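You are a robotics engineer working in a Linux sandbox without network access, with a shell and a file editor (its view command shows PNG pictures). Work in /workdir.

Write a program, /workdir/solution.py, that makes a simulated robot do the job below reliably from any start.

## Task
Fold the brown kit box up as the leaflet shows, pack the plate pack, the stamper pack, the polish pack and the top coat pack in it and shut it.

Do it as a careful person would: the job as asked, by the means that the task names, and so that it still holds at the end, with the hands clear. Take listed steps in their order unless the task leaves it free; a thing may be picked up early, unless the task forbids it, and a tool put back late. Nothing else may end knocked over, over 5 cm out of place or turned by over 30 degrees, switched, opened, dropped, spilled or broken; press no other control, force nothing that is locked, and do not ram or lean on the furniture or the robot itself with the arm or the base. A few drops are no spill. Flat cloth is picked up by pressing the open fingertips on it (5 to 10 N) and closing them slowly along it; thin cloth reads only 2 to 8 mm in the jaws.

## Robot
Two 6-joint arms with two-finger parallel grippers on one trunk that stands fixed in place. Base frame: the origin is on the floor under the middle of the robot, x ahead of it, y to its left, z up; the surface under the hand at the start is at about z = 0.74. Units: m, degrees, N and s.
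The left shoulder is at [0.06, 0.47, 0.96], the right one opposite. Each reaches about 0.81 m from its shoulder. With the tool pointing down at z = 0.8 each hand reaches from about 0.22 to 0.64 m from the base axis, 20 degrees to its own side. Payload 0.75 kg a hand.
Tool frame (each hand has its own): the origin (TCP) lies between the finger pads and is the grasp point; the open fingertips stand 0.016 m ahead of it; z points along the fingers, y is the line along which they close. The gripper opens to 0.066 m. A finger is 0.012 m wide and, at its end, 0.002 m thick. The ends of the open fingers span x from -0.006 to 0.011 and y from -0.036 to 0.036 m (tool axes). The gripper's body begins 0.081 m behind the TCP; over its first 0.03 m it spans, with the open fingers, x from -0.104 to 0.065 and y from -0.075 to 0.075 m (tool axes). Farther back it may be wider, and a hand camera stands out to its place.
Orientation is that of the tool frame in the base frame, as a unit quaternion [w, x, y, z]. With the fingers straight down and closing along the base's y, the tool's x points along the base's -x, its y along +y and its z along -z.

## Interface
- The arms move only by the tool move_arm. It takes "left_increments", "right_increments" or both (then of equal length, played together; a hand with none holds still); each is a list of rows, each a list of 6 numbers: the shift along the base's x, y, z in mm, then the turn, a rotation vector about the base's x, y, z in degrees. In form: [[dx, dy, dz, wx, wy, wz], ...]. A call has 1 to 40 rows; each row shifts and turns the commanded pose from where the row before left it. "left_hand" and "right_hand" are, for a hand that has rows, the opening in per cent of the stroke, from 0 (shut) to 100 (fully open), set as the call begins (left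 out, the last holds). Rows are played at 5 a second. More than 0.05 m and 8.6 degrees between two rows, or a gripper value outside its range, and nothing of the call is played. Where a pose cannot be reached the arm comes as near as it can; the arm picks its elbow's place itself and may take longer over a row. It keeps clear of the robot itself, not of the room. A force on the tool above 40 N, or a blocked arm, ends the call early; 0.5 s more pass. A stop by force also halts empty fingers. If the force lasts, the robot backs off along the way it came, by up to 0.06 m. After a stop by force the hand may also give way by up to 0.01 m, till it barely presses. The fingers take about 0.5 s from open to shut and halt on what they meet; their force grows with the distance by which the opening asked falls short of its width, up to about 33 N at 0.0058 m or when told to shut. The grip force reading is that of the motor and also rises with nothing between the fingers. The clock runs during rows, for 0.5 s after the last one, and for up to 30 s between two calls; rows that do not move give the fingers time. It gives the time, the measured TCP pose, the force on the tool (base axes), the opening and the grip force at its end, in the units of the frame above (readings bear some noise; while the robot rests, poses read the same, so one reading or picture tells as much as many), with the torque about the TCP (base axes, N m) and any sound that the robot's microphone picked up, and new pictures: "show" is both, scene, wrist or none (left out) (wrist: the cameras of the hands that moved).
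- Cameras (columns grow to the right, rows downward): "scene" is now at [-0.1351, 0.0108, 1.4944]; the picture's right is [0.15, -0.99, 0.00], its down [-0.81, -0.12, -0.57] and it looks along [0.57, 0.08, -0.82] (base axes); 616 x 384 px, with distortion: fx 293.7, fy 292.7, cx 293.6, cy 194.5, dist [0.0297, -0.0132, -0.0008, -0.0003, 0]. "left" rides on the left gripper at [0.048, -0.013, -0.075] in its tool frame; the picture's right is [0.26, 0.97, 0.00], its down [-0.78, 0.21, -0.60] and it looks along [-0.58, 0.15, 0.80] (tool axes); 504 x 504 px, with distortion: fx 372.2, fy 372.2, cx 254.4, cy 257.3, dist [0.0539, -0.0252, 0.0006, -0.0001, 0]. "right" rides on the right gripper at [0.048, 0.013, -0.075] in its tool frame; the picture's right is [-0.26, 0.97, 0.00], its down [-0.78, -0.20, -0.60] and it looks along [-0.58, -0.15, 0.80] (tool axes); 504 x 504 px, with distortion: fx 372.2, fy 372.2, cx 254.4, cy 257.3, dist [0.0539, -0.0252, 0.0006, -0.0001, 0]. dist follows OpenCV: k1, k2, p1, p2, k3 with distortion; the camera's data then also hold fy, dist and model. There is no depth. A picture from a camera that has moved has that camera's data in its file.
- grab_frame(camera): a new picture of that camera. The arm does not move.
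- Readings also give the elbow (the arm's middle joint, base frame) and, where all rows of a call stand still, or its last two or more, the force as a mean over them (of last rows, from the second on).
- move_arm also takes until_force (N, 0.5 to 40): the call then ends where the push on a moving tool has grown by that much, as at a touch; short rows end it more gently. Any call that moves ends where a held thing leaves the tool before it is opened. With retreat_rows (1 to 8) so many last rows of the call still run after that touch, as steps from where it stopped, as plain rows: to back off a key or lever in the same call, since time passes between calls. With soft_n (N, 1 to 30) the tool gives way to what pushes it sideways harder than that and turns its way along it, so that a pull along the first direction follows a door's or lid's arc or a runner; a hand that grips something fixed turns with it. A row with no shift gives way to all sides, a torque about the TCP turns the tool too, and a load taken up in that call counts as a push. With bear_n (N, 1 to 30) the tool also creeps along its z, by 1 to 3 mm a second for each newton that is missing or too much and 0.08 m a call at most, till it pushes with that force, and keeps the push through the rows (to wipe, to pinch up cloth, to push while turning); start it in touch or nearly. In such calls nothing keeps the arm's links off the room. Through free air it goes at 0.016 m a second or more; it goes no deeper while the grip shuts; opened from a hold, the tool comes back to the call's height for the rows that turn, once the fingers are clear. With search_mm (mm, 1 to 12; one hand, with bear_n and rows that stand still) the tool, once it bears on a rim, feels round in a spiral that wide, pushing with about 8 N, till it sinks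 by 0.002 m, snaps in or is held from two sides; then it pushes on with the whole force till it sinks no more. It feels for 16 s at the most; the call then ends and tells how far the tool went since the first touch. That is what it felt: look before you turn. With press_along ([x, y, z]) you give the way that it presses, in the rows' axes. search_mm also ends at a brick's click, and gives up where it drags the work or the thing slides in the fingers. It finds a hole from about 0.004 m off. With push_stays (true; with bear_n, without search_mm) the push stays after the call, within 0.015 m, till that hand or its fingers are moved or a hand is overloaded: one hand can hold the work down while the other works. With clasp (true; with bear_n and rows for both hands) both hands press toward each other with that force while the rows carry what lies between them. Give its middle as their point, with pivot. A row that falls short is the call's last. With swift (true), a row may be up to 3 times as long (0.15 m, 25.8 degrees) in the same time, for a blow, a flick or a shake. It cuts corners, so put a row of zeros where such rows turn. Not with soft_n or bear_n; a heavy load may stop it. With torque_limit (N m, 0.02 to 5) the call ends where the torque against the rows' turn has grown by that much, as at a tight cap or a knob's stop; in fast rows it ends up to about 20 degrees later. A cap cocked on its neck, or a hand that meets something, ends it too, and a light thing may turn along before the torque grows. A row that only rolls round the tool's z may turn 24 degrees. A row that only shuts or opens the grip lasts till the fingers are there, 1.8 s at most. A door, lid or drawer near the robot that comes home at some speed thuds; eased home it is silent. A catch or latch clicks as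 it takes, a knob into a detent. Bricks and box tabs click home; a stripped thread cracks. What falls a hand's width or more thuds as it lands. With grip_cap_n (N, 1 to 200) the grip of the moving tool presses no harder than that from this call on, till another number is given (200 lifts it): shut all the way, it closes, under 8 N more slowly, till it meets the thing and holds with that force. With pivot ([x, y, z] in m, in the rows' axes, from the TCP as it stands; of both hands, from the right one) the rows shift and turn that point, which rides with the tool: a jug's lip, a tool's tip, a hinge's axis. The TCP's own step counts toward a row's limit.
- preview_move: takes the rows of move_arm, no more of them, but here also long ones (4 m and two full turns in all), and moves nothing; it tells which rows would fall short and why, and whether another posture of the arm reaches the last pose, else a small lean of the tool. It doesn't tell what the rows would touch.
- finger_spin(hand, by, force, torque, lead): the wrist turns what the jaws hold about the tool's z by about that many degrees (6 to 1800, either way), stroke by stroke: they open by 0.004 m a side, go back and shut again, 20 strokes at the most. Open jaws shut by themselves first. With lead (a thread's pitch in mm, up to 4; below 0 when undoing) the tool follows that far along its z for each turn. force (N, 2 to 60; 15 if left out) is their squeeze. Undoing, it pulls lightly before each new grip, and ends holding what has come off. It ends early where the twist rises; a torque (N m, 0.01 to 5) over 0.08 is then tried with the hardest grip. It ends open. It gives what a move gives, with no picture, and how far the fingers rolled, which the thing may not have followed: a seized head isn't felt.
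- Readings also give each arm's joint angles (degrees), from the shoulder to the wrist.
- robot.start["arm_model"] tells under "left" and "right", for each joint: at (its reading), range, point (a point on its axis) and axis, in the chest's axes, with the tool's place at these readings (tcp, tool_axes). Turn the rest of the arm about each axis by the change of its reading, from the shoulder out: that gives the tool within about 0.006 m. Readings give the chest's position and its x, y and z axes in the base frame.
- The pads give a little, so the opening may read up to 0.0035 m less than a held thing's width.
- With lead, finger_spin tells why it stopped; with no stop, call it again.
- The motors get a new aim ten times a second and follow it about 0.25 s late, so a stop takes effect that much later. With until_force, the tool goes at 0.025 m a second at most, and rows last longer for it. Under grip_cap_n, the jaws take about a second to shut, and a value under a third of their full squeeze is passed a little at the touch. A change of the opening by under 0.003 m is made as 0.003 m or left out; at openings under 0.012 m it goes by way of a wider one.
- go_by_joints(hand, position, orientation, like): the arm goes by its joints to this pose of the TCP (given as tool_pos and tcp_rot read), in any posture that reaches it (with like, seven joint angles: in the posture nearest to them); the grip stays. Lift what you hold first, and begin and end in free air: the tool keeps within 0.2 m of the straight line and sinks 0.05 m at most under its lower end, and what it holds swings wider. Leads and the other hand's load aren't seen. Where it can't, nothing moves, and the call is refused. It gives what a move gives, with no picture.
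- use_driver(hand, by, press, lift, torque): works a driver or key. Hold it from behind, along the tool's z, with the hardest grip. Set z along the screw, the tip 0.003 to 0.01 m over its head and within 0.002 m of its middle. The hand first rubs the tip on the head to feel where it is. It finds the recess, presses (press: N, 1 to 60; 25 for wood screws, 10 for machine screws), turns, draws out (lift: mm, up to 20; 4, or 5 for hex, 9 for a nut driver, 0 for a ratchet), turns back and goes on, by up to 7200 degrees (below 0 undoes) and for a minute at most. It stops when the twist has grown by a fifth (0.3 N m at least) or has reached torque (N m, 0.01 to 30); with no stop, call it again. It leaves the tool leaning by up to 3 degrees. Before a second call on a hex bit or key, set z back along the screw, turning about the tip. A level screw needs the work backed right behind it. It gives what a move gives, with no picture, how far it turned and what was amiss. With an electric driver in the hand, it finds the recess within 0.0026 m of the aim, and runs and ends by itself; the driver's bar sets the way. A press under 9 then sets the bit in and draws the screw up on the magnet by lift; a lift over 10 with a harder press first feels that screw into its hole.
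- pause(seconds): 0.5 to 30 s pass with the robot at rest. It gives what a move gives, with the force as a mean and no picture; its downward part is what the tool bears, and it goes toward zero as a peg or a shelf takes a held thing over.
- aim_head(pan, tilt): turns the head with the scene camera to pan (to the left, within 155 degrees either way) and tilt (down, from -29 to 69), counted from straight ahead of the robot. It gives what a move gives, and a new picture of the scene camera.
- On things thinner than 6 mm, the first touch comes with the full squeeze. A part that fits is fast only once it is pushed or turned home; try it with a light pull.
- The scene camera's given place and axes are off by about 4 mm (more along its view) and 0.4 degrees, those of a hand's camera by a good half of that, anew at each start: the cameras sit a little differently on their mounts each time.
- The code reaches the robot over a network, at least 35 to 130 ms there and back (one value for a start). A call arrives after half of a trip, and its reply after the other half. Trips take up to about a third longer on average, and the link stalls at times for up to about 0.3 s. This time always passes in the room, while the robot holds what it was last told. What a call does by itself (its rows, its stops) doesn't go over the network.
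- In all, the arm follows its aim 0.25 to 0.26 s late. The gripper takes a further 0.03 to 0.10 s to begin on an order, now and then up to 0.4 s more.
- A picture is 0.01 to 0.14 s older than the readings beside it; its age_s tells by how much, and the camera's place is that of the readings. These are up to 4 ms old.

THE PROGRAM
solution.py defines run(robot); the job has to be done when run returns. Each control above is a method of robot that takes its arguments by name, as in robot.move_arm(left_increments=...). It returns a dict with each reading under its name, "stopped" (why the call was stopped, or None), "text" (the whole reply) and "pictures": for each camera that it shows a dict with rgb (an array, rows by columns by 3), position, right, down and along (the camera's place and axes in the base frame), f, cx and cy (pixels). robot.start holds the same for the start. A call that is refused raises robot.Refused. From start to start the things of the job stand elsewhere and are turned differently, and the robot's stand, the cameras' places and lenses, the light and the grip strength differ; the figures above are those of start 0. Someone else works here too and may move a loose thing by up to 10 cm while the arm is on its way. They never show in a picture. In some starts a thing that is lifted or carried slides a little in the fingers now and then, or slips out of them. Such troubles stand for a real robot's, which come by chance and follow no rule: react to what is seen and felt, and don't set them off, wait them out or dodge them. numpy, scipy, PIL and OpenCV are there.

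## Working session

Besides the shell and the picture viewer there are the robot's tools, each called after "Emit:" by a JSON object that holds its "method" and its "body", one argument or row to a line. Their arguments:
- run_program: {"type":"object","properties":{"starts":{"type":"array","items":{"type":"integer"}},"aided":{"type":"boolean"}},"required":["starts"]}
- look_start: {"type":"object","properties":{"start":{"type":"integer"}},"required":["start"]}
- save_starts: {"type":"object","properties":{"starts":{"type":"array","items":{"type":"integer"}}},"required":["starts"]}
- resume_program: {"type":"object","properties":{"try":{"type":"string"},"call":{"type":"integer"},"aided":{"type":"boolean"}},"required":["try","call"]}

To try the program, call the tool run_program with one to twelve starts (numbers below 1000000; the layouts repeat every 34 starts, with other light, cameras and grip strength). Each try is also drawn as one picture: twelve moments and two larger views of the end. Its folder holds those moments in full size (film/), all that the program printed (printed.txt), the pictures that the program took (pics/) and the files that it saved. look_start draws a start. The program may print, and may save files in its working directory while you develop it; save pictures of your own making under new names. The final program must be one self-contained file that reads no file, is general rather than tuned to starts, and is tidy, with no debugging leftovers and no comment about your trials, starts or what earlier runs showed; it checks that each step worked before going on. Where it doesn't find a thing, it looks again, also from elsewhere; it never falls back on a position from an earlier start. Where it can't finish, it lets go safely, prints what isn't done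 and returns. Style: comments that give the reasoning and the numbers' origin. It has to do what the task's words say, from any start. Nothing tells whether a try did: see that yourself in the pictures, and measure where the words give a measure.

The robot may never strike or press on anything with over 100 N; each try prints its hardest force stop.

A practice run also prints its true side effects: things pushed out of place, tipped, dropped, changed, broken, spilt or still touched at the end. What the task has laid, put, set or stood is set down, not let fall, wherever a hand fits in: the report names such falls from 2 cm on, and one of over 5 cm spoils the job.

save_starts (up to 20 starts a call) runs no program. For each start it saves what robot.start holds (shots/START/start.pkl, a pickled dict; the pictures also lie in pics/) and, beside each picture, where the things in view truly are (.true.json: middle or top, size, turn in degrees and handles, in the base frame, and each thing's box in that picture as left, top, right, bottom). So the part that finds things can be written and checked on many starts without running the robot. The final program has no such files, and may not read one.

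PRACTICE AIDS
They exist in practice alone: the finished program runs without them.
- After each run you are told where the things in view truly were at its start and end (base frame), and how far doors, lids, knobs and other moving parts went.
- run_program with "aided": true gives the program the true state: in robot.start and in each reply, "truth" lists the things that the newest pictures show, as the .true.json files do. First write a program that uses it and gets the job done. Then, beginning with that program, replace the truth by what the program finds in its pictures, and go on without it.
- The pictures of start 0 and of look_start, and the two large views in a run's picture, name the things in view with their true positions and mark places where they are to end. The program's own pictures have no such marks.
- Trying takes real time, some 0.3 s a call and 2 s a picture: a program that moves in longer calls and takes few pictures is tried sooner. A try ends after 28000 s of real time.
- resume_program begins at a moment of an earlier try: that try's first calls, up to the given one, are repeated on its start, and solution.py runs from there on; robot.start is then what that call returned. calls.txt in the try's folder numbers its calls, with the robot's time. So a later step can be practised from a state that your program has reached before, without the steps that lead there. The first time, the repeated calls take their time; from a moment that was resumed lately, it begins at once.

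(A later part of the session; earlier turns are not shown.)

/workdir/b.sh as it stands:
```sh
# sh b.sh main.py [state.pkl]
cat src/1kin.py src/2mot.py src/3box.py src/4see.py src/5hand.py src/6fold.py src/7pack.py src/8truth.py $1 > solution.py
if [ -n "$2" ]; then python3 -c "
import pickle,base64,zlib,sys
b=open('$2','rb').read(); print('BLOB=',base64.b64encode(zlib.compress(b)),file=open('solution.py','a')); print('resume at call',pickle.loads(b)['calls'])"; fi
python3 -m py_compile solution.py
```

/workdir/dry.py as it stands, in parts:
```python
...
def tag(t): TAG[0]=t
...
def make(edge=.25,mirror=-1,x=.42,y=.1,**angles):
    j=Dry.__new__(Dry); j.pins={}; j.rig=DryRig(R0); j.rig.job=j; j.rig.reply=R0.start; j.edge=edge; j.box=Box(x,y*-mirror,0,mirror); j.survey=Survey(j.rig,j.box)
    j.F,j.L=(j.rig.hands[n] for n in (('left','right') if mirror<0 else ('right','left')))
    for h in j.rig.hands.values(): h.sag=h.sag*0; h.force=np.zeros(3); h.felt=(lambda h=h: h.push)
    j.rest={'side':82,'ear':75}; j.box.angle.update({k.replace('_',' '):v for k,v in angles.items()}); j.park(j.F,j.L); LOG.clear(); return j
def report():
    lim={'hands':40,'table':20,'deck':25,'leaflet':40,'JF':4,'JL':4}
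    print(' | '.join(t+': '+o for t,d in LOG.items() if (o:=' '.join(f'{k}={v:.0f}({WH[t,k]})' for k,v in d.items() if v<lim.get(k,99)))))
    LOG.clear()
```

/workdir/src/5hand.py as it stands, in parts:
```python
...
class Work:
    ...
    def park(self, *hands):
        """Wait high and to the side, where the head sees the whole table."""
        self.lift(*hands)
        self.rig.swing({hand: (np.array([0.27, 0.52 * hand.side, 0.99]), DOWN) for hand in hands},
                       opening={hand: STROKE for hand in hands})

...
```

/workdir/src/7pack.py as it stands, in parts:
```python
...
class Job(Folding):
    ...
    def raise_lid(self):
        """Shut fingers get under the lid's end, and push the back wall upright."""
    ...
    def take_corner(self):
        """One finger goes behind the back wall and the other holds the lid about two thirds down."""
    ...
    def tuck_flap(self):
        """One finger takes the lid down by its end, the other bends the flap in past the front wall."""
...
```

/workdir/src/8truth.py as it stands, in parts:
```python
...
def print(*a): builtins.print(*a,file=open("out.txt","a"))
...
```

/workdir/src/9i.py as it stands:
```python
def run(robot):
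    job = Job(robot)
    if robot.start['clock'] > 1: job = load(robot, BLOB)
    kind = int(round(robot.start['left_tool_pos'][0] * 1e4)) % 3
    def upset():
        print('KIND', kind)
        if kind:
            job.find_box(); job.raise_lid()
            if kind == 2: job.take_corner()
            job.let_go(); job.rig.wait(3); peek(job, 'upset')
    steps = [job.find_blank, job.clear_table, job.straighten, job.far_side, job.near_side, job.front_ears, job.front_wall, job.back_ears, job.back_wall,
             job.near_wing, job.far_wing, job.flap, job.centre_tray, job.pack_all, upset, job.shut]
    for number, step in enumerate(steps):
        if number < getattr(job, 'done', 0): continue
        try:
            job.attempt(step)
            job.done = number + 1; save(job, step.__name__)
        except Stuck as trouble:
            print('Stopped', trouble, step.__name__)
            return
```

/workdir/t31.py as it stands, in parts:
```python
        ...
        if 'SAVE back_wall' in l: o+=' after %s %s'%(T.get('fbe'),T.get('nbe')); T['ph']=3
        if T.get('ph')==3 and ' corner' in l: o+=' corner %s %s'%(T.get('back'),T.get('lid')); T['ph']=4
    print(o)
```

```bash
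cd /workdir; sed -i "s/^LAST={}$/LAST={'count':0}/" dry.py; cat > t34.py <<'EOF'
from dry import *
for edge in (.19,.32):
  for mirror in (-1,1):
    job=make(edge,mirror,max(.36,edge+.085),0)
    job.box.angle.update({n:90. for n in job.box.angle}); job.box.angle.update(back=0,lid=0,flap=70)
    job.rig.picture=lambda c:None
    try:
        job.park(job.F,job.L)
        tag('raise %s %s'%(edge,mirror)); job.raise_lid()
        tag('corner %s %s'%(edge,mirror)); job.take_corner()
        tag('tuck %s %s'%(edge,mirror)); job.tuck_flap()
        tag('corner2 %s %s'%(edge,mirror)); job.take_corner()
    except Stuck as e: print(TAG,e)
report()
EOF
python3 t34.py 2>&1 | tail -20 | cut -c1-250
```

```text
raise 0.32 1: table=15(raise_lid) F:front=2(press/hold_wall) F:top=1(press/hold_wall) F:inner=2(press/hold_wall) F:far front ear=7(press/hold_wall) F:near front ear=7(press/hold_wall) | corner 0.32 1: F:front=2(take_corner) F:top=1(take_corner) F:inn
```

```bash
cd /workdir; python3 t34.py 2>&1 | tr '|' '\n' | sed 's/ F:[a-z ]*=[0-9]*([a-z_/]*)//g' | cut -c1-200; sed -n 80,110p dry.py
```

```text
raise 0.32 1: table=15(raise_lid) 
 corner 0.32 1: 
 tuck 0.32 1:
            for h,t in tracks.items():
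                if np.abs(t[i]-h.q).max()>rad(25): print('JUMP',TAG[0],h.name,deg(t[i]-h.q))
                h.q=h.goal=h.order=t[i]; h.push=np.array((push or {}).get(h,np.zeros(3)),float)
            check(s.job)
    clicks=property(lambda s:2,lambda s,v:0)
    def wait(s,t): pass
    def picture(s,c): return None
class R0: start=pickle.load(open('/workdir/shots/15/start.pkl','rb'))
def make(edge=.25,mirror=-1,x=.42,y=.1,**angles):
    j=Dry.__new__(Dry); j.pins={}; j.rig=DryRig(R0); j.rig.job=j; j.rig.reply=R0.start; j.edge=edge; j.box=Box(x,y*-mirror,0,mirror); j.survey=Survey(j.rig,j.box)
    j.F,j.L=(j.rig.hands[n] for n in (('left','right') if mirror<0 else ('right','left')))
    for h in j.rig.hands.values(): h.sag=h.sag*0; h.force=np.zeros(3); h.felt=(lambda h=h: h.push)
    j.rest={'side':82,'ear':75}; j.box.angle.update({k.replace('_',' '):v for k,v in angles.items()}); j.park(j.F,j.L); LOG.clear(); return j
def report():
    lim={'hands':40,'table':20,'deck':25,'leaflet':40,'JF':4,'JL':4}
    print(' | '.join(t+': '+o for t,d in LOG.items() if (o:=' '.join(f'{k}={v:.0f}({WH[t,k]})' for k,v in d.items() if v<lim.get(k,99)))))
    LOG.clear()
```

```bash
cd /workdir; sh b.sh src/9i.py
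```

```text
(no output)
```

Emit:
{"method": "run_program", "body": {
  "starts": [204,210,213,214,215,216,217,218,219,220,221,222],
  "aided": true
}}

```text
start 204: the program ran to its end; ended at 1663 s after 1235 calls; force stops 0; side effects: none; picture: runs/086_start204/film.png
truly, at the start (base frame, m): brown kit box middle [0.338, 0.119, 0.741], turned 4.0 degrees; plate pack middle [0.475, -0.374, 0.749], turned -14.0 degrees; brown kit box inside top [0.338, 0.121, 0.742], turned 4.0 degrees; stamper pack middle [0.29, -0.239, 0.753], turned -48.0 degrees; polish pack middle [0.557, 0.337, 0.753], turned 129.0 degrees; top coat pack middle [0.557, 0.517, 0.753], turned 156.0 degrees; brown kit box back wall middle [0.331, 0.24, 0.741], turned to -0.0 degrees (shut 90.0, open 0.0); brown kit box lid middle [0.323, 0.357, 0.741], turned to 0.0 degrees (shut 90.0, open 0.0); brown kit box wall top middle [0.347, -0.029, 0.741], turned to -0.0 degrees (shut 90.0, open 0.0); brown kit box left front ear middle [0.229, -0.009, 0.741], turned to -0.0 degrees (shut 90.0, open 0.0); brown kit box inner wall middle [0.349, -0.057, 0.741], turned to -0.0 degrees (shut 90.0, open 0.0); brown kit box front wall middle [0.346, -0.001, 0.741], turned to -0.0 degrees (shut 90.0, open 0.0); brown kit box right back ear middle [0.447, 0.246, 0.741], turned to 0.0 degrees (shut 90.0, open 0.0); brown kit box right lid wing middle [0.431, 0.367, 0.741], turned to 0.0 degrees (shut 90.0, open 0.0); brown kit box left back ear middle [0.214, 0.232, 0.741], turned to 0.0 degrees (shut 90.0, open 0.0); brown kit box left lid wing middle [0.215, 0.354, 0.741], turned to 0.0 degrees (shut 90.0, open 0.0)
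truly, at the end (base frame, m): brown kit box middle [0.352, -0.015, 0.741], turned 1.0 degrees; plate pack middle [0.349, -0.046, 0.751], turned 1.0 degrees; brown kit box inside top [0.352, -0.013, 0.742], turned 1.0 degrees; stamper pack middle [0.301, 0.03, 0.755], turned -89.0 degrees; polish pack middle [0.393, 0.031, 0.755], turned 91.0 degrees; top coat pack middle [0.347, 0.03, 0.755], turned 91.0 degrees
truly, parts that move: brown kit box back wall turns from 90 (shut) to 0 (open) degrees: -0 at the start, -3.5 to 90.6 on the way, 87.8 at the end; brown kit box lid turns from 90 (shut) to 0 (open) degrees: 0 at the start, -2.6 to 93.5 on the way, 93.5 at the end; brown kit box wall top turns from 90 (shut) to 0 (open) degrees: -0 at the start, -0.1 to 99.9 on the way, 88.9 at the end; brown kit box left front ear turns from 90 (shut) to 0 (open) degrees: -0 at the start, -27.7 to 150.1 on the way, 89.6 at the end; brown kit box inner wall turns from 90 (shut) to 0 (open) degrees: -0 at the start, -0 to 107 on the way, 90.3 at the end; brown kit box front wall turns from 90 (shut) to 0 (open) degrees: -0 at the start, -0 to 90.5 on the way, 89.5 at the end; brown kit box right back ear turns from 90 (shut) to 0 (open) degrees: 0 at the start, -25.8 to 159.1 on the way, 89.6 at the end; brown kit box right lid wing turns from 90 (shut) to 0 (open) degrees: 0 at the start, 0 to 159.1 on the way, 94.6 at the end

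start 210: the program ran to its end; ended at 1844 s after 1332 calls; force stops 0; side effects: none; picture: runs/086_start210/film.png
truly, at the start (base frame, m): brown kit box middle [0.452, 0.07, 0.741], turned 176.0 degrees; plate pack middle [0.5, -0.42, 0.749], turned 10.0 degrees; brown kit box inside top [0.452, 0.069, 0.742], turned 176.0 degrees; stamper pack middle [0.34, -0.271, 0.755], turned 136.0 degrees; polish pack middle [0.663, 0.323, 0.753], turned 82.0 degrees; top coat pack middle [0.383, 0.379, 0.753], turned -170.0 degrees; brown kit box right front ear middle [0.344, 0.199, 0.741], turned to 0.0 degrees (shut 90.0, open 0.0); brown kit box front wall middle [0.461, 0.19, 0.741], turned to -0.0 degrees (shut 90.0, open 0.0); brown kit box wall top middle [0.463, 0.218, 0.741], turned to -0.0 degrees (shut 90.0, open 0.0); brown kit box inner wall middle [0.465, 0.246, 0.741], turned to 0.0 degrees (shut 90.0, open 0.0); brown kit box right side middle [0.336, 0.078, 0.741], turned to 0.0 degrees (shut 90.0, open 0.0); brown kit box right lid wing middle [0.327, -0.164, 0.741], turned to 0.0 degrees (shut 90.0, open 0.0); brown kit box left front ear middle [0.577, 0.183, 0.741], turned to -0.0 degrees (shut 90.0, open 0.0); brown kit box right back ear middle [0.328, -0.042, 0.741], turned to 0.0 degrees (shut 90.0, open 0.0); brown kit box lid middle [0.436, -0.167, 0.741], turned to -0.0 degrees (shut 90.0, open 0.0); brown kit box left side middle [0.569, 0.062, 0.741], turned to -0.0 degrees (shut 90.0, open 0.0)
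truly, at the end (base frame, m): brown kit box middle [0.349, 0.033, 0.741], turned -177.0 degrees; plate pack middle [0.347, 0.002, 0.751], turned 3.0 degrees; brown kit box inside top [0.349, 0.032, 0.742], turned -177.0 degrees; stamper pack middle [0.297, 0.076, 0.755], turned -87.0 degrees; polish pack middle [0.394, 0.077, 0.755], turned 92.0 degrees; top coat pack middle [0.348, 0.073, 0.755], turned 92.0 degrees
truly, parts that move: brown kit box right front ear turns from 90 (shut) to 0 (open) degrees: 0 at the start, -25.3 to 147.5 on the way, 89.6 at the end; brown kit box front wall turns from 90 (shut) to 0 (open) degrees: -0 at the start, -0 to 90.5 on the way, 89.5 at the end; brown kit box wall top turns from 90 (shut) to 0 (open) degrees: -0 at the start, -0.1 to 101.3 on the way, 90.5 at the end; brown kit box inner wall turns from 90 (shut) to 0 (open) degrees: 0 at the start, 0 to 105.9 on the way, 88.7 at the end; brown kit box right side turns from 90 (shut) to 0 (open) degrees: 0 at the start, -0.3 to 148.1 on the way, 90.2 at the end; brown kit box right lid wing turns from 90 (shut) to 0 (open) degrees: 0 at the start, 0 to 157.4 on the way, 93.7 at the end; brown kit box left front ear turns from 90 (shut) to 0 (open) degrees: -0 at the start, -29 to 149.7 on the way, 89.6 at the end; brown kit box right back ear turns from 90 (shut) to 0 (open) degrees: 0 at the start, -25.2 to 159.3 on the way, 89.6 at the end

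start 213: the program ran to its end; ended at 1789 s after 1361 calls; force stops 0; side effects: none; picture: runs/086_start213/film.png
truly, at the start (base frame, m): brown kit box middle [0.486, 0.043, 0.741], turned -177.0 degrees; plate pack middle [0.361, -0.506, 0.749], turned 158.0 degrees; brown kit box inside top [0.486, 0.042, 0.742], turned -177.0 degrees; stamper pack middle [0.479, -0.411, 0.753], turned -88.0 degrees; polish pack middle [0.488, 0.409, 0.753], turned 167.0 degrees; top coat pack middle [0.348, 0.293, 0.753], turned -112.0 degrees; brown kit box right front ear middle [0.363, 0.158, 0.741], turned to -0.0 degrees (shut 90.0, open 0.0); brown kit box wall top middle [0.478, 0.192, 0.741], turned to -0.0 degrees (shut 90.0, open 0.0); brown kit box inner wall middle [0.476, 0.22, 0.741], turned to -0.0 degrees (shut 90.0, open 0.0); brown kit box front wall middle [0.479, 0.164, 0.741], turned to -0.0 degrees (shut 90.0, open 0.0); brown kit box right back ear middle [0.376, -0.083, 0.741], turned to 0.0 degrees (shut 90.0, open 0.0); brown kit box right side middle [0.369, 0.037, 0.741], turned to 0.0 degrees (shut 90.0, open 0.0); brown kit box right lid wing middle [0.391, -0.204, 0.741], turned to 0.0 degrees (shut 90.0, open 0.0); brown kit box back wall middle [0.493, -0.077, 0.741], turned to -0.0 degrees (shut 90.0, open 0.0); brown kit box left front ear middle [0.596, 0.171, 0.741], turned to -0.0 degrees (shut 90.0, open 0.0); brown kit box lid middle [0.499, -0.194, 0.741], turned to 0.0 degrees (shut 90.0, open 0.0)
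truly, at the end (base frame, m): brown kit box middle [0.354, 0.005, 0.741], turned -178.0 degrees; plate pack middle [0.356, -0.031, 0.751], turned -178.0 degrees; brown kit box inside top [0.354, 0.003, 0.742], turned -178.0 degrees; stamper pack middle [0.307, 0.043, 0.755], turned -87.0 degrees; polish pack middle [0.396, 0.043, 0.755], turned 92.0 degrees; top coat pack middle [0.352, 0.041, 0.755], turned -88.0 degrees
truly, parts that move: brown kit box right front ear turns from 90 (shut) to 0 (open) degrees: -0 at the start, -26.3 to 150.7 on the way, 89.6 at the end; brown kit box wall top turns from 90 (shut) to 0 (open) degrees: -0 at the start, -0.1 to 102.7 on the way, 95.9 at the end; brown kit box inner wall turns from 90 (shut) to 0 (open) degrees: -0 at the start, -0 to 106 on the way, 83.3 at the end; brown kit box front wall turns from 90 (shut) to 0 (open) degrees: -0 at the start, -0 to 90.5 on the way, 89.5 at the end; brown kit box right back ear turns from 90 (shut) to 0 (open) degrees: 0 at the start, -26.3 to 156.7 on the way, 89.6 at the end; brown kit box right side turns from 90 (shut) to 0 (open) degrees: 0 at the start, 0 to 148.4 on the way, 91.2 at the end; brown kit box right lid wing turns from 90 (shut) to 0 (open) degrees: 0 at the start, 0 to 158.1 on the way, 94.1 at the end; brown kit box back wall turns from 90 (shut) to 0 (open) degrees: -0 at the start, -4 to 91 on the way, 87.9 at the end

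start 214: the program ran to its end; ended at 2314 s after 1695 calls; force stops 0; side effects: none; picture: runs/086_start214/film.png
truly, at the start (base frame, m): brown kit box middle [0.431, -0.082, 0.741], turned 175.0 degrees; plate pack middle [0.462, -0.415, 0.751], turned 34.0 degrees; brown kit box inside top [0.43, -0.083, 0.742], turned 175.0 degrees; stamper pack middle [0.592, -0.418, 0.753], turned 147.0 degrees; polish pack middle [0.511, 0.394, 0.753], turned 73.0 degrees; top coat pack middle [0.467, 0.303, 0.753], turned 5.0 degrees; brown kit box right back ear middle [0.304, -0.192, 0.741], turned to 0.0 degrees (shut 90.0, open 0.0); brown kit box back wall middle [0.42, -0.202, 0.741], turned to -0.0 degrees (shut 90.0, open 0.0); brown kit box right lid wing middle [0.302, -0.314, 0.741], turned to 0.0 degrees (shut 90.0, open 0.0); brown kit box lid middle [0.41, -0.319, 0.741], turned to -0.0 degrees (shut 90.0, open 0.0); brown kit box right front ear middle [0.325, 0.049, 0.741], turned to -0.0 degrees (shut 90.0, open 0.0); brown kit box right side middle [0.314, -0.072, 0.741], turned to -0.0 degrees (shut 90.0, open 0.0); brown kit box inner wall middle [0.446, 0.094, 0.741], turned to -0.0 degrees (shut 90.0, open 0.0); brown kit box wall top middle [0.443, 0.066, 0.741], turned to -0.0 degrees (shut 90.0, open 0.0); brown kit box front wall middle [0.441, 0.038, 0.741], turned to -0.0 degrees (shut 90.0, open 0.0); brown kit box left back ear middle [0.537, -0.212, 0.741], turned to 0.0 degrees (shut 90.0, open 0.0)
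truly, at the end (base frame, m): brown kit box middle [0.367, 0.113, 0.741], turned 180.0 degrees; stamper pack middle [0.317, 0.14, 0.755], turned -90.0 degrees; brown kit box lid flap middle [0.367, 0.198, 0.881], turned to -5.9 degrees (shut 90.0, open 0.0); brown kit box wall top middle [0.367, 0.205, 0.793], turned to 91.1 degrees (shut 90.0, open 0.0); brown kit box inner wall middle [0.367, 0.202, 0.767], turned to 88.1 degrees (shut 90.0, open 0.0)
truly, parts that move: brown kit box right back ear turns from 90 (shut) to 0 (open) degrees: 0 at the start, -26.7 to 157.7 on the way, 89.5 at the end; brown kit box back wall turns from 90 (shut) to 0 (open) degrees: -0 at the start, -3.1 to 91 on the way, 86 at the end; brown kit box right lid wing turns from 90 (shut) to 0 (open) degrees: 0 at the start, 0 to 158.9 on the way, 94 at the end; brown kit box lid turns from 90 (shut) to 0 (open) degrees: -0 at the start, -2.6 to 93.8 on the way, 72.5 at the end; brown kit box right front ear turns from 90 (shut) to 0 (open) degrees: -0 at the start, -26.8 to 152.4 on the way, 89.6 at the end; brown kit box right side turns from 90 (shut) to 0 (open) degrees: -0 at the start, -0 to 148.6 on the way, 91.1 at the end; brown kit box inner wall turns from 90 (shut) to 0 (open) degrees: -0 at the start, -0 to 105.7 on the way, 88.1 at the end; brown kit box wall top turns from 90 (shut) to 0 (open) degrees: -0 at the start, -0.2 to 102.3 on the way, 91.1 at the end

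start 215: the program ran to its end; ended at 1911 s after 1426 calls; force stops 0; side effects: none; picture: runs/086_start215/film.png
truly, at the start (base frame, m): brown kit box middle [0.437, -0.027, 0.741], turned 179.0 degrees; plate pack middle [0.512, -0.409, 0.751], turned -52.0 degrees; brown kit box inside top [0.437, -0.028, 0.742], turned 179.0 degrees; stamper pack middle [0.666, -0.313, 0.753], turned 113.0 degrees; polish pack middle [0.4, 0.354, 0.753], turned 47.0 degrees; top coat pack middle [0.511, 0.458, 0.753], turned -8.0 degrees; brown kit box back wall middle [0.435, -0.148, 0.741], turned to -0.0 degrees (shut 90.0, open 0.0); brown kit box right back ear middle [0.318, -0.145, 0.741], turned to 0.0 degrees (shut 90.0, open 0.0); brown kit box lid middle [0.433, -0.265, 0.741], turned to 0.0 degrees (shut 90.0, open 0.0); brown kit box right lid wing middle [0.325, -0.267, 0.741], turned to -0.0 degrees (shut 90.0, open 0.0); brown kit box right side middle [0.32, -0.025, 0.741], turned to -0.0 degrees (shut 90.0, open 0.0); brown kit box right front ear middle [0.322, 0.096, 0.741], turned to -0.0 degrees (shut 90.0, open 0.0); brown kit box left back ear middle [0.552, -0.149, 0.741], turned to 0.0 degrees (shut 90.0, open 0.0); brown kit box inner wall middle [0.44, 0.15, 0.741], turned to -0.0 degrees (shut 90.0, open 0.0); brown kit box wall top middle [0.44, 0.122, 0.741], turned to -0.0 degrees (shut 90.0, open 0.0); brown kit box left lid wing middle [0.541, -0.271, 0.741], turned to 0.0 degrees (shut 90.0, open 0.0)
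truly, at the end (base frame, m): brown kit box middle [0.377, 0.011, 0.741], turned -179.0 degrees; plate pack middle [0.378, -0.024, 0.751], turned 1.0 degrees; stamper pack middle [0.327, 0.051, 0.755], turned -90.0 degrees; polish pack middle [0.416, 0.05, 0.755], turned -89.0 degrees; top coat pack middle [0.372, 0.051, 0.755], turned -89.0 degrees
truly, parts that move: brown kit box back wall turns from 90 (shut) to 0 (open) degrees: -0 at the start, -3.6 to 90.7 on the way, 87.7 at the end; brown kit box right back ear turns from 90 (shut) to 0 (open) degrees: 0 at the start, -25.8 to 155.3 on the way, 89.5 at the end; brown kit box lid turns from 90 (shut) to 0 (open) degrees: 0 at the start, -0.1 to 92.7 on the way, 92.7 at the end; brown kit box right lid wing turns from 90 (shut) to 0 (open) degrees: -0 at the start, -0 to 166.1 on the way, 98.7 at the end; brown kit box right side turns from 90 (shut) to 0 (open) degrees: -0 at the start, -27.1 to 148.3 on the way, 90.2 at the end; brown kit box right front ear turns from 90 (shut) to 0 (open) degrees: -0 at the start, -25.8 to 148.8 on the way, 89.6 at the end; brown kit box left back ear turns from 90 (shut) to 0 (open) degrees: 0 at the start, -26.2 to 157.2 on the way, 89.5 at the end; brown kit box inner wall turns from 90 (shut) to 0 (open) degrees: -0 at the start, -0 to 107 on the way, 90.5 at the end

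start 216: the program ran to its end; ended at 1891 s after 1348 calls; force stops 0; side effects: none; picture: runs/086_start216/film.png
truly, at the start (base frame, m): brown kit box middle [0.379, 0.074, 0.741], turned -174.0 degrees; plate pack middle [0.333, -0.304, 0.751], turned -121.0 degrees; brown kit box inside top [0.38, 0.073, 0.742], turned -174.0 degrees; stamper pack middle [0.491, -0.273, 0.755], turned -166.0 degrees; polish pack middle [0.366, 0.364, 0.753], turned 12.0 degrees; top coat pack middle [0.446, 0.515, 0.753], turned 145.0 degrees; brown kit box wall top middle [0.363, 0.222, 0.741], turned to -0.0 degrees (shut 90.0, open 0.0); brown kit box inner wall middle [0.36, 0.25, 0.741], turned to -0.0 degrees (shut 90.0, open 0.0); brown kit box front wall middle [0.366, 0.194, 0.741], turned to -0.0 degrees (shut 90.0, open 0.0); brown kit box right front ear middle [0.25, 0.182, 0.741], turned to 0.0 degrees (shut 90.0, open 0.0); brown kit box left front ear middle [0.482, 0.207, 0.741], turned to -0.0 degrees (shut 90.0, open 0.0); brown kit box right side middle [0.263, 0.061, 0.741], turned to 0.0 degrees (shut 90.0, open 0.0); brown kit box right back ear middle [0.276, -0.058, 0.741], turned to 0.0 degrees (shut 90.0, open 0.0); brown kit box left side middle [0.496, 0.086, 0.741], turned to -0.0 degrees (shut 90.0, open 0.0); brown kit box back wall middle [0.392, -0.046, 0.741], turned to 0.0 degrees (shut 90.0, open 0.0); brown kit box right lid wing middle [0.298, -0.178, 0.741], turned to 0.0 degrees (shut 90.0, open 0.0)
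truly, at the end (base frame, m): brown kit box middle [0.346, 0.019, 0.741], turned -180.0 degrees; stamper pack middle [0.297, 0.062, 0.755], turned -89.0 degrees; polish pack middle [0.387, 0.055, 0.755], turned -90.0 degrees; top coat pack middle [0.341, 0.058, 0.755], turned 90.0 degrees
truly, parts that move: brown kit box wall top turns from 90 (shut) to 0 (open) degrees: -0 at the start, -0 to 102.5 on the way, 89.2 at the end; brown kit box inner wall turns from 90 (shut) to 0 (open) degrees: -0 at the start, -0 to 104.4 on the way, 90 at the end; brown kit box front wall turns from 90 (shut) to 0 (open) degrees: -0 at the start, -0 to 90.5 on the way, 89.5 at the end; brown kit box right front ear turns from 90 (shut) to 0 (open) degrees: 0 at the start, -21.9 to 150.4 on the way, 89.6 at the end; brown kit box left front ear turns from 90 (shut) to 0 (open) degrees: -0 at the start, -31.6 to 152.1 on the way, 89.6 at the end; brown kit box right side turns from 90 (shut) to 0 (open) degrees: 0 at the start, 0 to 146.9 on the way, 90.4 at the end; brown kit box right back ear turns from 90 (shut) to 0 (open) degrees: 0 at the start, -21.9 to 157.8 on the way, 89.5 at the end; brown kit box left side turns from 90 (shut) to 0 (open) degrees: -0 at the start, -0 to 151 on the way, 91.2 at the end

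start 217: the program ran to its end; ended at 2452 s after 1828 calls; force stops 0; side effects: none; picture: runs/086_start217/film.png
truly, at the start (base frame, m): brown kit box middle [0.44, 0.152, 0.741], turned 151.0 degrees; plate pack middle [0.551, -0.35, 0.749], turned -120.0 degrees; brown kit box inside top [0.44, 0.151, 0.742], turned 151.0 degrees; stamper pack middle [0.433, -0.364, 0.753], turned -16.0 degrees; polish pack middle [0.359, 0.55, 0.753], turned 123.0 degrees; top coat pack middle [0.563, 0.448, 0.753], turned 144.0 degrees; brown kit box right side middle [0.338, 0.208, 0.741], turned to 0.0 degrees (shut 90.0, open 0.0); brown kit box lid middle [0.326, -0.056, 0.741], turned to -0.0 degrees (shut 90.0, open 0.0); brown kit box right front ear middle [0.397, 0.315, 0.741], turned to -0.0 degrees (shut 90.0, open 0.0); brown kit box right lid wing middle [0.229, -0.007, 0.741], turned to 0.0 degrees (shut 90.0, open 0.0); brown kit box lid flap middle [0.271, -0.155, 0.741], turned to 0.0 degrees (shut 90.0, open 0.0); brown kit box right back ear middle [0.28, 0.103, 0.741], turned to 0.0 degrees (shut 90.0, open 0.0); brown kit box left lid wing middle [0.419, -0.112, 0.741], turned to 0.0 degrees (shut 90.0, open 0.0); brown kit box back wall middle [0.382, 0.046, 0.741], turned to -0.0 degrees (shut 90.0, open 0.0); brown kit box front wall middle [0.499, 0.258, 0.741], turned to -0.0 degrees (shut 90.0, open 0.0); brown kit box wall top middle [0.512, 0.282, 0.741], turned to -0.0 degrees (shut 90.0, open 0.0)
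truly, at the end (base frame, m): brown kit box middle [0.357, 0.112, 0.741], turned 179.0 degrees; stamper pack middle [0.31, 0.139, 0.755], turned 90.0 degrees; brown kit box lid flap middle [0.358, 0.197, 0.881], turned to -10.0 degrees (shut 90.0, open 0.0); brown kit box wall top middle [0.358, 0.204, 0.793], turned to 90.6 degrees (shut 90.0, open 0.0); brown kit box inner wall middle [0.358, 0.202, 0.767], turned to 88.6 degrees (shut 90.0, open 0.0); brown kit box right lid wing middle [0.271, 0.11, 0.813], turned to 95.5 degrees (shut 90.0, open 0.0)
truly, parts that move: brown kit box right side turns from 90 (shut) to 0 (open) degrees: 0 at the start, -0.1 to 151.7 on the way, 91.2 at the end; brown kit box lid turns from 90 (shut) to 0 (open) degrees: -0 at the start, -3 to 94.1 on the way, 71.7 at the end; brown kit box right front ear turns from 90 (shut) to 0 (open) degrees: -0 at the start, -35.8 to 147.6 on the way, 89.6 at the end; brown kit box right lid wing turns from 90 (shut) to 0 (open) degrees: 0 at the start, 0 to 160.9 on the way, 95.5 at the end; brown kit box lid flap turns from 90 (shut) to 0 (open) degrees: 0 at the start, -60.5 to 112 on the way, -10 at the end; brown kit box right back ear turns from 90 (shut) to 0 (open) degrees: 0 at the start, -35.7 to 157.3 on the way, 89.5 at the end; brown kit box left lid wing turns from 90 (shut) to 0 (open) degrees: 0 at the start, 0 to 159.1 on the way, 94 at the end; brown kit box back wall turns from 90 (shut) to 0 (open) degrees: -0 at the start, -3.6 to 91 on the way, 85.9 at the end

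start 218: the program ran to its end; ended at 1920 s after 1381 calls; force stops 0; side effects: none; picture: runs/086_start218/film.png
truly, at the start (base frame, m): brown kit box middle [0.462, 0.005, 0.741], turned 165.0 degrees; plate pack middle [0.538, -0.447, 0.749], turned 25.0 degrees; brown kit box inside top [0.462, 0.003, 0.742], turned 165.0 degrees; stamper pack middle [0.681, -0.358, 0.753], turned 118.0 degrees; polish pack middle [0.456, 0.306, 0.753], turned -178.0 degrees; top coat pack middle [0.439, 0.414, 0.753], turned 157.0 degrees; brown kit box right back ear middle [0.318, -0.08, 0.741], turned to 0.0 degrees (shut 90.0, open 0.0); brown kit box right front ear middle [0.382, 0.153, 0.741], turned to -0.0 degrees (shut 90.0, open 0.0); brown kit box right lid wing middle [0.294, -0.2, 0.741], turned to 0.0 degrees (shut 90.0, open 0.0); brown kit box right side middle [0.349, 0.036, 0.741], turned to 0.0 degrees (shut 90.0, open 0.0); brown kit box back wall middle [0.43, -0.112, 0.741], turned to -0.0 degrees (shut 90.0, open 0.0); brown kit box lid middle [0.399, -0.225, 0.741], turned to 0.0 degrees (shut 90.0, open 0.0); brown kit box front wall middle [0.494, 0.121, 0.741], turned to -0.0 degrees (shut 90.0, open 0.0); brown kit box wall top middle [0.502, 0.148, 0.741], turned to -0.0 degrees (shut 90.0, open 0.0); brown kit box inner wall middle [0.509, 0.175, 0.741], turned to -0.0 degrees (shut 90.0, open 0.0); brown kit box left back ear middle [0.543, -0.142, 0.741], turned to 0.0 degrees (shut 90.0, open 0.0)
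truly, at the end (base frame, m): brown kit box middle [0.38, 0.019, 0.741], turned -180.0 degrees; stamper pack middle [0.333, 0.059, 0.755], turned -90.0 degrees; polish pack middle [0.423, 0.06, 0.755], turned 90.0 degrees; top coat pack middle [0.377, 0.056, 0.755], turned 90.0 degrees
truly, parts that move: brown kit box right back ear turns from 90 (shut) to 0 (open) degrees: 0 at the start, -21.7 to 155.7 on the way, 89.6 at the end; brown kit box right front ear turns from 90 (shut) to 0 (open) degrees: -0 at the start, -21.8 to 153.2 on the way, 89.6 at the end; brown kit box right lid wing turns from 90 (shut) to 0 (open) degrees: 0 at the start, 0 to 161.9 on the way, 96.5 at the end; brown kit box right side turns from 90 (shut) to 0 (open) degrees: 0 at the start, -9.1 to 146.9 on the way, 89.2 at the end; brown kit box back wall turns from 90 (shut) to 0 (open) degrees: -0 at the start, -3.7 to 90.7 on the way, 89.2 at the end; brown kit box lid turns from 90 (shut) to 0 (open) degrees: 0 at the start, -2.2 to 92.2 on the way, 92.2 at the end; brown kit box front wall turns from 90 (shut) to 0 (open) degrees: -0 at the start, -0 to 90.5 on the way, 89.5 at the end; brown kit box wall top turns from 90 (shut) to 0 (open) degrees: -0 at the start, -0 to 102 on the way, 88.5 at the end

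start 219: the program ran to its end; ended at 1804 s after 1353 calls; force stops 0; side effects: none; picture: runs/086_start219/film.png
truly, at the start (base frame, m): brown kit box middle [0.408, 0.076, 0.741], turned 167.0 degrees; plate pack middle [0.306, -0.399, 0.749], turned 59.0 degrees; brown kit box inside top [0.408, 0.075, 0.742], turned 167.0 degrees; stamper pack middle [0.585, -0.385, 0.753], turned 132.0 degrees; polish pack middle [0.364, 0.331, 0.753], turned -15.0 degrees; top coat pack middle [0.498, 0.377, 0.753], turned 152.0 degrees; brown kit box front wall middle [0.436, 0.194, 0.741], turned to -0.0 degrees (shut 90.0, open 0.0); brown kit box right front ear middle [0.322, 0.221, 0.741], turned to -0.0 degrees (shut 90.0, open 0.0); brown kit box wall top middle [0.442, 0.222, 0.741], turned to -0.0 degrees (shut 90.0, open 0.0); brown kit box inner wall middle [0.448, 0.249, 0.741], turned to -0.0 degrees (shut 90.0, open 0.0); brown kit box right side middle [0.294, 0.102, 0.741], turned to 0.0 degrees (shut 90.0, open 0.0); brown kit box left front ear middle [0.549, 0.168, 0.741], turned to -0.0 degrees (shut 90.0, open 0.0); brown kit box left side middle [0.523, 0.05, 0.741], turned to 0.0 degrees (shut 90.0, open 0.0); brown kit box lid middle [0.355, -0.155, 0.741], turned to 0.0 degrees (shut 90.0, open 0.0); brown kit box right lid wing middle [0.249, -0.135, 0.741], turned to 0.0 degrees (shut 90.0, open 0.0); brown kit box back wall middle [0.381, -0.041, 0.741], turned to -0.0 degrees (shut 90.0, open 0.0)
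truly, at the end (base frame, m): brown kit box middle [0.359, 0.017, 0.741], turned 178.0 degrees; stamper pack middle [0.313, 0.056, 0.755], turned -91.0 degrees; polish pack middle [0.406, 0.055, 0.755], turned -91.0 degrees; top coat pack middle [0.358, 0.057, 0.755], turned 88.0 degrees
truly, parts that move: brown kit box front wall turns from 90 (shut) to 0 (open) degrees: -0 at the start, -0 to 90.5 on the way, 89.5 at the end; brown kit box right front ear turns from 90 (shut) to 0 (open) degrees: -0 at the start, -23.1 to 151.9 on the way, 89.6 at the end; brown kit box wall top turns from 90 (shut) to 0 (open) degrees: -0 at the start, -0.1 to 101 on the way, 89.3 at the end; brown kit box inner wall turns from 90 (shut) to 0 (open) degrees: -0 at the start, -0 to 106 on the way, 89.9 at the end; brown kit box right side turns from 90 (shut) to 0 (open) degrees: 0 at the start, 0 to 147.3 on the way, 91.3 at the end; brown kit box left front ear turns from 90 (shut) to 0 (open) degrees: -0 at the start, -27.7 to 154.5 on the way, 89.6 at the end; brown kit box left side turns from 90 (shut) to 0 (open) degrees: 0 at the start, 0 to 150.1 on the way, 91.3 at the end; brown kit box lid turns from 90 (shut) to 0 (open) degrees: 0 at the start, -2.9 to 92.2 on the way, 92.2 at the end

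start 220: the program ran to its end; ended at 1642 s after 1240 calls; force stops 0; side effects: none; picture: runs/086_start220/film.png
truly, at the start (base frame, m): brown kit box middle [0.387, 0.099, 0.741], turned 175.0 degrees; plate pack middle [0.609, -0.363, 0.749], turned -63.0 degrees; brown kit box inside top [0.387, 0.098, 0.742], turned 175.0 degrees; stamper pack middle [0.349, -0.435, 0.753], turned 3.0 degrees; polish pack middle [0.396, 0.381, 0.753], turned 74.0 degrees; top coat pack middle [0.642, 0.427, 0.753], turned -33.0 degrees; brown kit box lid middle [0.366, -0.138, 0.741], turned to 0.0 degrees (shut 90.0, open 0.0); brown kit box back wall middle [0.376, -0.021, 0.741], turned to -0.0 degrees (shut 90.0, open 0.0); brown kit box right lid wing middle [0.258, -0.132, 0.741], turned to 0.0 degrees (shut 90.0, open 0.0); brown kit box right back ear middle [0.26, -0.01, 0.741], turned to 0.0 degrees (shut 90.0, open 0.0); brown kit box left lid wing middle [0.474, -0.151, 0.741], turned to 0.0 degrees (shut 90.0, open 0.0); brown kit box left back ear middle [0.493, -0.031, 0.741], turned to 0.0 degrees (shut 90.0, open 0.0); brown kit box lid flap middle [0.356, -0.25, 0.741], turned to 0.0 degrees (shut 90.0, open 0.0); brown kit box front wall middle [0.398, 0.219, 0.741], turned to -0.0 degrees (shut 90.0, open 0.0); brown kit box wall top middle [0.4, 0.248, 0.741], turned to -0.0 degrees (shut 90.0, open 0.0); brown kit box right front ear middle [0.282, 0.23, 0.741], turned to -0.0 degrees (shut 90.0, open 0.0)
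truly, at the end (base frame, m): brown kit box middle [0.354, 0.014, 0.741], turned -178.0 degrees; stamper pack middle [0.302, 0.057, 0.755], turned 95.0 degrees; polish pack middle [0.396, 0.052, 0.755], turned -88.0 degrees; top coat pack middle [0.35, 0.047, 0.755], turned -89.0 degrees
truly, parts that move: brown kit box lid turns from 90 (shut) to 0 (open) degrees: 0 at the start, -2.8 to 94.1 on the way, 94.1 at the end; brown kit box back wall turns from 90 (shut) to 0 (open) degrees: -0 at the start, -2.4 to 91 on the way, 87.8 at the end; brown kit box right lid wing turns from 90 (shut) to 0 (open) degrees: 0 at the start, 0 to 160.4 on the way, 95.6 at the end; brown kit box right back ear turns from 90 (shut) to 0 (open) degrees: 0 at the start, -24.6 to 153.1 on the way, 89.5 at the end; brown kit box left lid wing turns from 90 (shut) to 0 (open) degrees: 0 at the start, 0 to 158.8 on the way, 94.1 at the end; brown kit box left back ear turns from 90 (shut) to 0 (open) degrees: 0 at the start, -27.7 to 159.9 on the way, 89.6 at the end; brown kit box lid flap turns from 90 (shut) to 0 (open) degrees: 0 at the start, -39.8 to 115.7 on the way, 115.2 at the end; brown kit box front wall turns from 90 (shut) to 0 (open) degrees: -0 at the start, -0 to 90.5 on the way, 89.5 at the end

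start 221: the program ran to its end; ended at 1707 s after 1298 calls; force stops 0; side effects: none; picture: runs/086_start221/film.png
truly, at the start (base frame, m): brown kit box middle [0.437, 0.18, 0.741], turned 141.0 degrees; plate pack middle [0.392, -0.47, 0.749], turned -60.0 degrees; brown kit box inside top [0.436, 0.179, 0.742], turned 141.0 degrees; stamper pack middle [0.358, -0.344, 0.753], turned -67.0 degrees; polish pack middle [0.364, 0.441, 0.753], turned -143.0 degrees; top coat pack middle [0.514, 0.476, 0.753], turned 100.0 degrees; brown kit box lid middle [0.287, -0.005, 0.741], turned to 0.0 degrees (shut 90.0, open 0.0); brown kit box lid flap middle [0.215, -0.092, 0.741], turned to 0.0 degrees (shut 90.0, open 0.0); brown kit box left lid wing middle [0.368, -0.076, 0.741], turned to 0.0 degrees (shut 90.0, open 0.0); brown kit box right side middle [0.346, 0.253, 0.741], turned to 0.0 degrees (shut 90.0, open 0.0); brown kit box right back ear middle [0.27, 0.16, 0.741], turned to 0.0 degrees (shut 90.0, open 0.0); brown kit box right lid wing middle [0.2, 0.061, 0.741], turned to 0.0 degrees (shut 90.0, open 0.0); brown kit box back wall middle [0.361, 0.086, 0.741], turned to -0.0 degrees (shut 90.0, open 0.0); brown kit box left back ear middle [0.452, 0.013, 0.741], turned to 0.0 degrees (shut 90.0, open 0.0); brown kit box right front ear middle [0.423, 0.347, 0.741], turned to -0.0 degrees (shut 90.0, open 0.0); brown kit box front wall middle [0.513, 0.273, 0.741], turned to -0.0 degrees (shut 90.0, open 0.0)
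truly, at the end (base frame, m): brown kit box middle [0.357, 0.009, 0.741], turned 179.0 degrees; stamper pack middle [0.309, 0.052, 0.755], turned 92.0 degrees; polish pack middle [0.401, 0.049, 0.755], turned 89.0 degrees; top coat pack middle [0.356, 0.046, 0.755], turned 89.0 degrees
truly, parts that move: brown kit box lid turns from 90 (shut) to 0 (open) degrees: 0 at the start, 0 to 90.1 on the way, 90.1 at the end; brown kit box lid flap turns from 90 (shut) to 0 (open) degrees: 0 at the start, -45.6 to 120.4 on the way, 120.4 at the end; brown kit box left lid wing turns from 90 (shut) to 0 (open) degrees: 0 at the start, 0 to 159.4 on the way, 94.4 at the end; brown kit box right side turns from 90 (shut) to 0 (open) degrees: 0 at the start, 0 to 147.3 on the way, 91.3 at the end; brown kit box right back ear turns from 90 (shut) to 0 (open) degrees: 0 at the start, -22.8 to 157.5 on the way, 89.6 at the end; brown kit box right lid wing turns from 90 (shut) to 0 (open) degrees: 0 at the start, 0 to 158.8 on the way, 94.4 at the end; brown kit box back wall turns from 90 (shut) to 0 (open) degrees: -0 at the start, -2.6 to 90.6 on the way, 87.6 at the end; brown kit box left back ear turns from 90 (shut) to 0 (open) degrees: 0 at the start, -29.2 to 158.2 on the way, 89.6 at the end

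start 222: the program ran to its end; ended at 1754 s after 1290 calls; force stops 0; side effects: none; picture: runs/086_start222/film.png
truly, at the start (base frame, m): brown kit box middle [0.438, 0.108, 0.741], turned 163.0 degrees; plate pack middle [0.334, -0.393, 0.749], turned 101.0 degrees; brown kit box inside top [0.437, 0.107, 0.742], turned 163.0 degrees; stamper pack middle [0.516, -0.332, 0.753], turned 89.0 degrees; polish pack middle [0.35, 0.336, 0.753], turned 73.0 degrees; top coat pack middle [0.456, 0.511, 0.753], turned -50.0 degrees; brown kit box right side middle [0.326, 0.142, 0.741], turned to 0.0 degrees (shut 90.0, open 0.0); brown kit box right front ear middle [0.361, 0.258, 0.741], turned to -0.0 degrees (shut 90.0, open 0.0); brown kit box front wall middle [0.473, 0.223, 0.741], turned to -0.0 degrees (shut 90.0, open 0.0); brown kit box wall top middle [0.481, 0.25, 0.741], turned to -0.0 degrees (shut 90.0, open 0.0); brown kit box right lid wing middle [0.264, -0.092, 0.741], turned to 0.0 degrees (shut 90.0, open 0.0); brown kit box inner wall middle [0.489, 0.277, 0.741], turned to -0.0 degrees (shut 90.0, open 0.0); brown kit box lid middle [0.369, -0.12, 0.741], turned to 0.0 degrees (shut 90.0, open 0.0); brown kit box right back ear middle [0.291, 0.027, 0.741], turned to 0.0 degrees (shut 90.0, open 0.0); brown kit box back wall middle [0.403, -0.008, 0.741], turned to -0.0 degrees (shut 90.0, open 0.0); brown kit box left side middle [0.55, 0.074, 0.741], turned to 0.0 degrees (shut 90.0, open 0.0)
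truly, at the end (base frame, m): brown kit box middle [0.353, 0.011, 0.741], turned -180.0 degrees; plate pack middle [0.353, -0.027, 0.751], turned 1.0 degrees; brown kit box inside top [0.353, 0.01, 0.742], turned -180.0 degrees; stamper pack middle [0.308, 0.049, 0.755], turned 90.0 degrees; polish pack middle [0.396, 0.051, 0.755], turned 90.0 degrees; top coat pack middle [0.351, 0.051, 0.755], turned -90.0 degrees
truly, parts that move: brown kit box right side turns from 90 (shut) to 0 (open) degrees: 0 at the start, 0 to 147.9 on the way, 91.3 at the end; brown kit box right front ear turns from 90 (shut) to 0 (open) degrees: -0 at the start, -24.7 to 149.2 on the way, 89.6 at the end; brown kit box front wall turns from 90 (shut) to 0 (open) degrees: -0 at the start, -0 to 90.5 on the way, 89.5 at the end; brown kit box wall top turns from 90 (shut) to 0 (open) degrees: -0 at the start, -0.3 to 102.5 on the way, 88.7 at the end; brown kit box right lid wing turns from 90 (shut) to 0 (open) degrees: 0 at the start, 0 to 161.8 on the way, 96.5 at the end; brown kit box inner wall turns from 90 (shut) to 0 (open) degrees: -0 at the start, -0 to 106.3 on the way, 90.5 at the end; brown kit box lid turns from 90 (shut) to 0 (open) degrees: 0 at the start, -2.3 to 93.6 on the way, 93.6 at the end; brown kit box right back ear turns from 90 (shut) to 0 (open) degrees: 0 at the start, -24.7 to 156.3 on the way, 89.6 at the end
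```

```bash
cd /workdir; for s in 204 210 213 214 215 216 217 218 219 220 221 222; do echo "== $s $(grep -h KIND runs/086_start$s/out.txt) $(grep -c STUCK runs/086_start$s/out.txt)"; grep -hE "STUCK|upset|passed|corner|Stopped" runs/086_start$s/out.txt | cut -c1-150 | head -9; done
```

```text
== 204 KIND 0 0
1150 1521s SAVE upset 
1205 passed [ -2.9 115.8  43.5] back=71/90 lid=38/45
1208 corner [ 1.7 99.2 27.6] lid=38/62
== 210 KIND 2 0
1253 passed [ -6.5 119.6  40. ] back=71/90 lid=38/48
1256 corner [  1.  107.8  25.3] top=90/90 inner=90/89 lid=38/58 fbe=90/115 nbe=90/115 | 361 13 -1 / 346 14 1
1266 upset front=89? back=71/70? lid=38/28 flap=70/46 fbe=90/95? nbe=90/95? | 361 13 -1 / 348 28 1
1268 1739s SAVE upset 
1302 passed [ -7.1 118.2  41.1] back=72/89 lid=38/53
1305 corner [  1.  106.4  23.8] back=72/91 lid=38/63 flap=70/30 fbe=90/104 nbe=90/103 | 365 32 0 / 352 32 3
== 213 KIND 0 0
1265 1632s SAVE upset 
1329 passed [ -4.3 119.9  41.1] back=70/90 lid=38/48
1332 corner [  5.1 109.8  24.8] lid=38/58 flap=70/72 fbe=90/111 nbe=90/111 | 364 12 -0 / 358 8 2
== 214 KIND 2 4
1482 passed [ -2.9 121.4  41.3] back=67/90 lid=38/44
1485 corner [  4.3 109.8  24.5] front=89/90 lid=38/59 flap=70/68 fbe=90/109 nbe=90/109 | 364 14 2 / 359 15 2
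1495 upset front=89? back=67/70? lid=38/30 flap=70/31 fbe=90/94? nbe=90/94? | 364 14 2 / 362 25 1
1497 1968s SAVE upset 
1533 passed [ -3.6 121.3  43. ] back=67/86 lid=38/52
1536 corner [  4.5 107.8  29.4] back=67/91 flap=70/34 fbe=90/107 nbe=90/107 | 369 27 1 / 367 30 2
STUCK the lid sprang open again
1577 passed [  0.7 116.8  43. ] lid=65/69 | 372 51 1 / 365 56 2
1580 corner [ 2.8 97.7 26. ] lid=65/71
== 215 KIND 2 0
1345 passed [ -0.8 119.   43. ] back=67/90 lid=38/45
1348 corner [  5.6 104.   24.9] lid=38/65
1358 upset back=67/70? lid=38/31 flap=70/27 | 375 7 -0 / 371 8 0
1360 1804s SAVE upset 
1394 passed [  1.7 117.8  42.2] back=66/85 lid=38/57
1397 corner [  9.4 103.6  33. ] back=66/91 lid=38/52 flap=70/36 fbe=90/96 nbe=90/96 | 380 14 -0 / 377 12 0
== 216 KIND 0 0
1261 1740s SAVE upset 
1318 passed [ -6.9 118.4  43.6] back=71/90 lid=38/47
1321 corner [ -0.  103.   26.8] lid=38/64
== 217 KIND 2 5
STUCK the flap would not come up
1616 passed [ -3.7 119.   41.3] back=69/90 lid=38/47
1619 corner [  2.4 106.2  24.5] lid=38/63 fbe=90/109 nbe=90/109 | 361 16 -0 / 344 11 0
1629 upset front=89? back=69/70? lid=38/30 flap=70/28 fbe=90/94? nbe=90/94? | 361 16 -0 / 348 21 1
1631 2106s SAVE upset 
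1668 passed [ -1.6 118.6  40. ] back=71/86 lid=38/57 | 366 27 1 / 348 22 1
1671 corner [  6.3 104.8  30.5] back=71/91 lid=38/53 flap=70/36 fbe=90/102 nbe=90/102 | 366 27 1 / 353 26 1
STUCK the lid sprang open again
1709 passed [ -2.3 119.5  39.9] lid=65/69 | 371 53 0 / 353 53 1
== 218 KIND 1 0
1315 upset back=69/80? lid=38/19 | 382 15 0 / 382 15 0
1317 1813s SAVE upset 
1351 passed [ -3.6 117.3  42.6] back=72/90 lid=38/47
1354 corner [  2.8 103.8  25.7] lid=38/63 fbe=90/98 nbe=90/98
== 219 KIND 1 0
1291 upset front=90? back=70/81? lid=38/18 | 371 14 -1 / 359 13 -1
1293 1705s SAVE upset 
1321 passed [ -1.8 116.8  42.1] back=72/90 lid=38/48
1324 corner [  6.2 103.9  26.2] lid=38/62 fbe=90/98 nbe=90/98
== 220 KIND 0 0
1149 1492s SAVE upset 
1210 passed [ -4.  117.6  40.7] back=70/90 lid=38/49
1213 corner [  3.3 106.4  25.3] lid=38/62 fbe=90/108 nbe=90/108
== 221 KIND 0 0
1218 1570s SAVE upset 
1266 passed [ -4.  118.2  42.7] back=66/89 lid=38/47
1269 corner [  2.4 102.7  26.5] back=66/91 lid=38/63 | 367 14 -0 / 355 8 0
== 222 KIND 1 0
1223 upset back=70/79? lid=38/20 | 366 10 -1 / 356 9 -1
1225 1649s SAVE upset 
1260 passed [ -1.3 118.9  41.3] back=72/90 lid=38/45
1263 corner [  5.2 104.3  25.3] lid=38/62 flap=70 nbe=90/95 | 367 12 -1 / 357 9 0
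```

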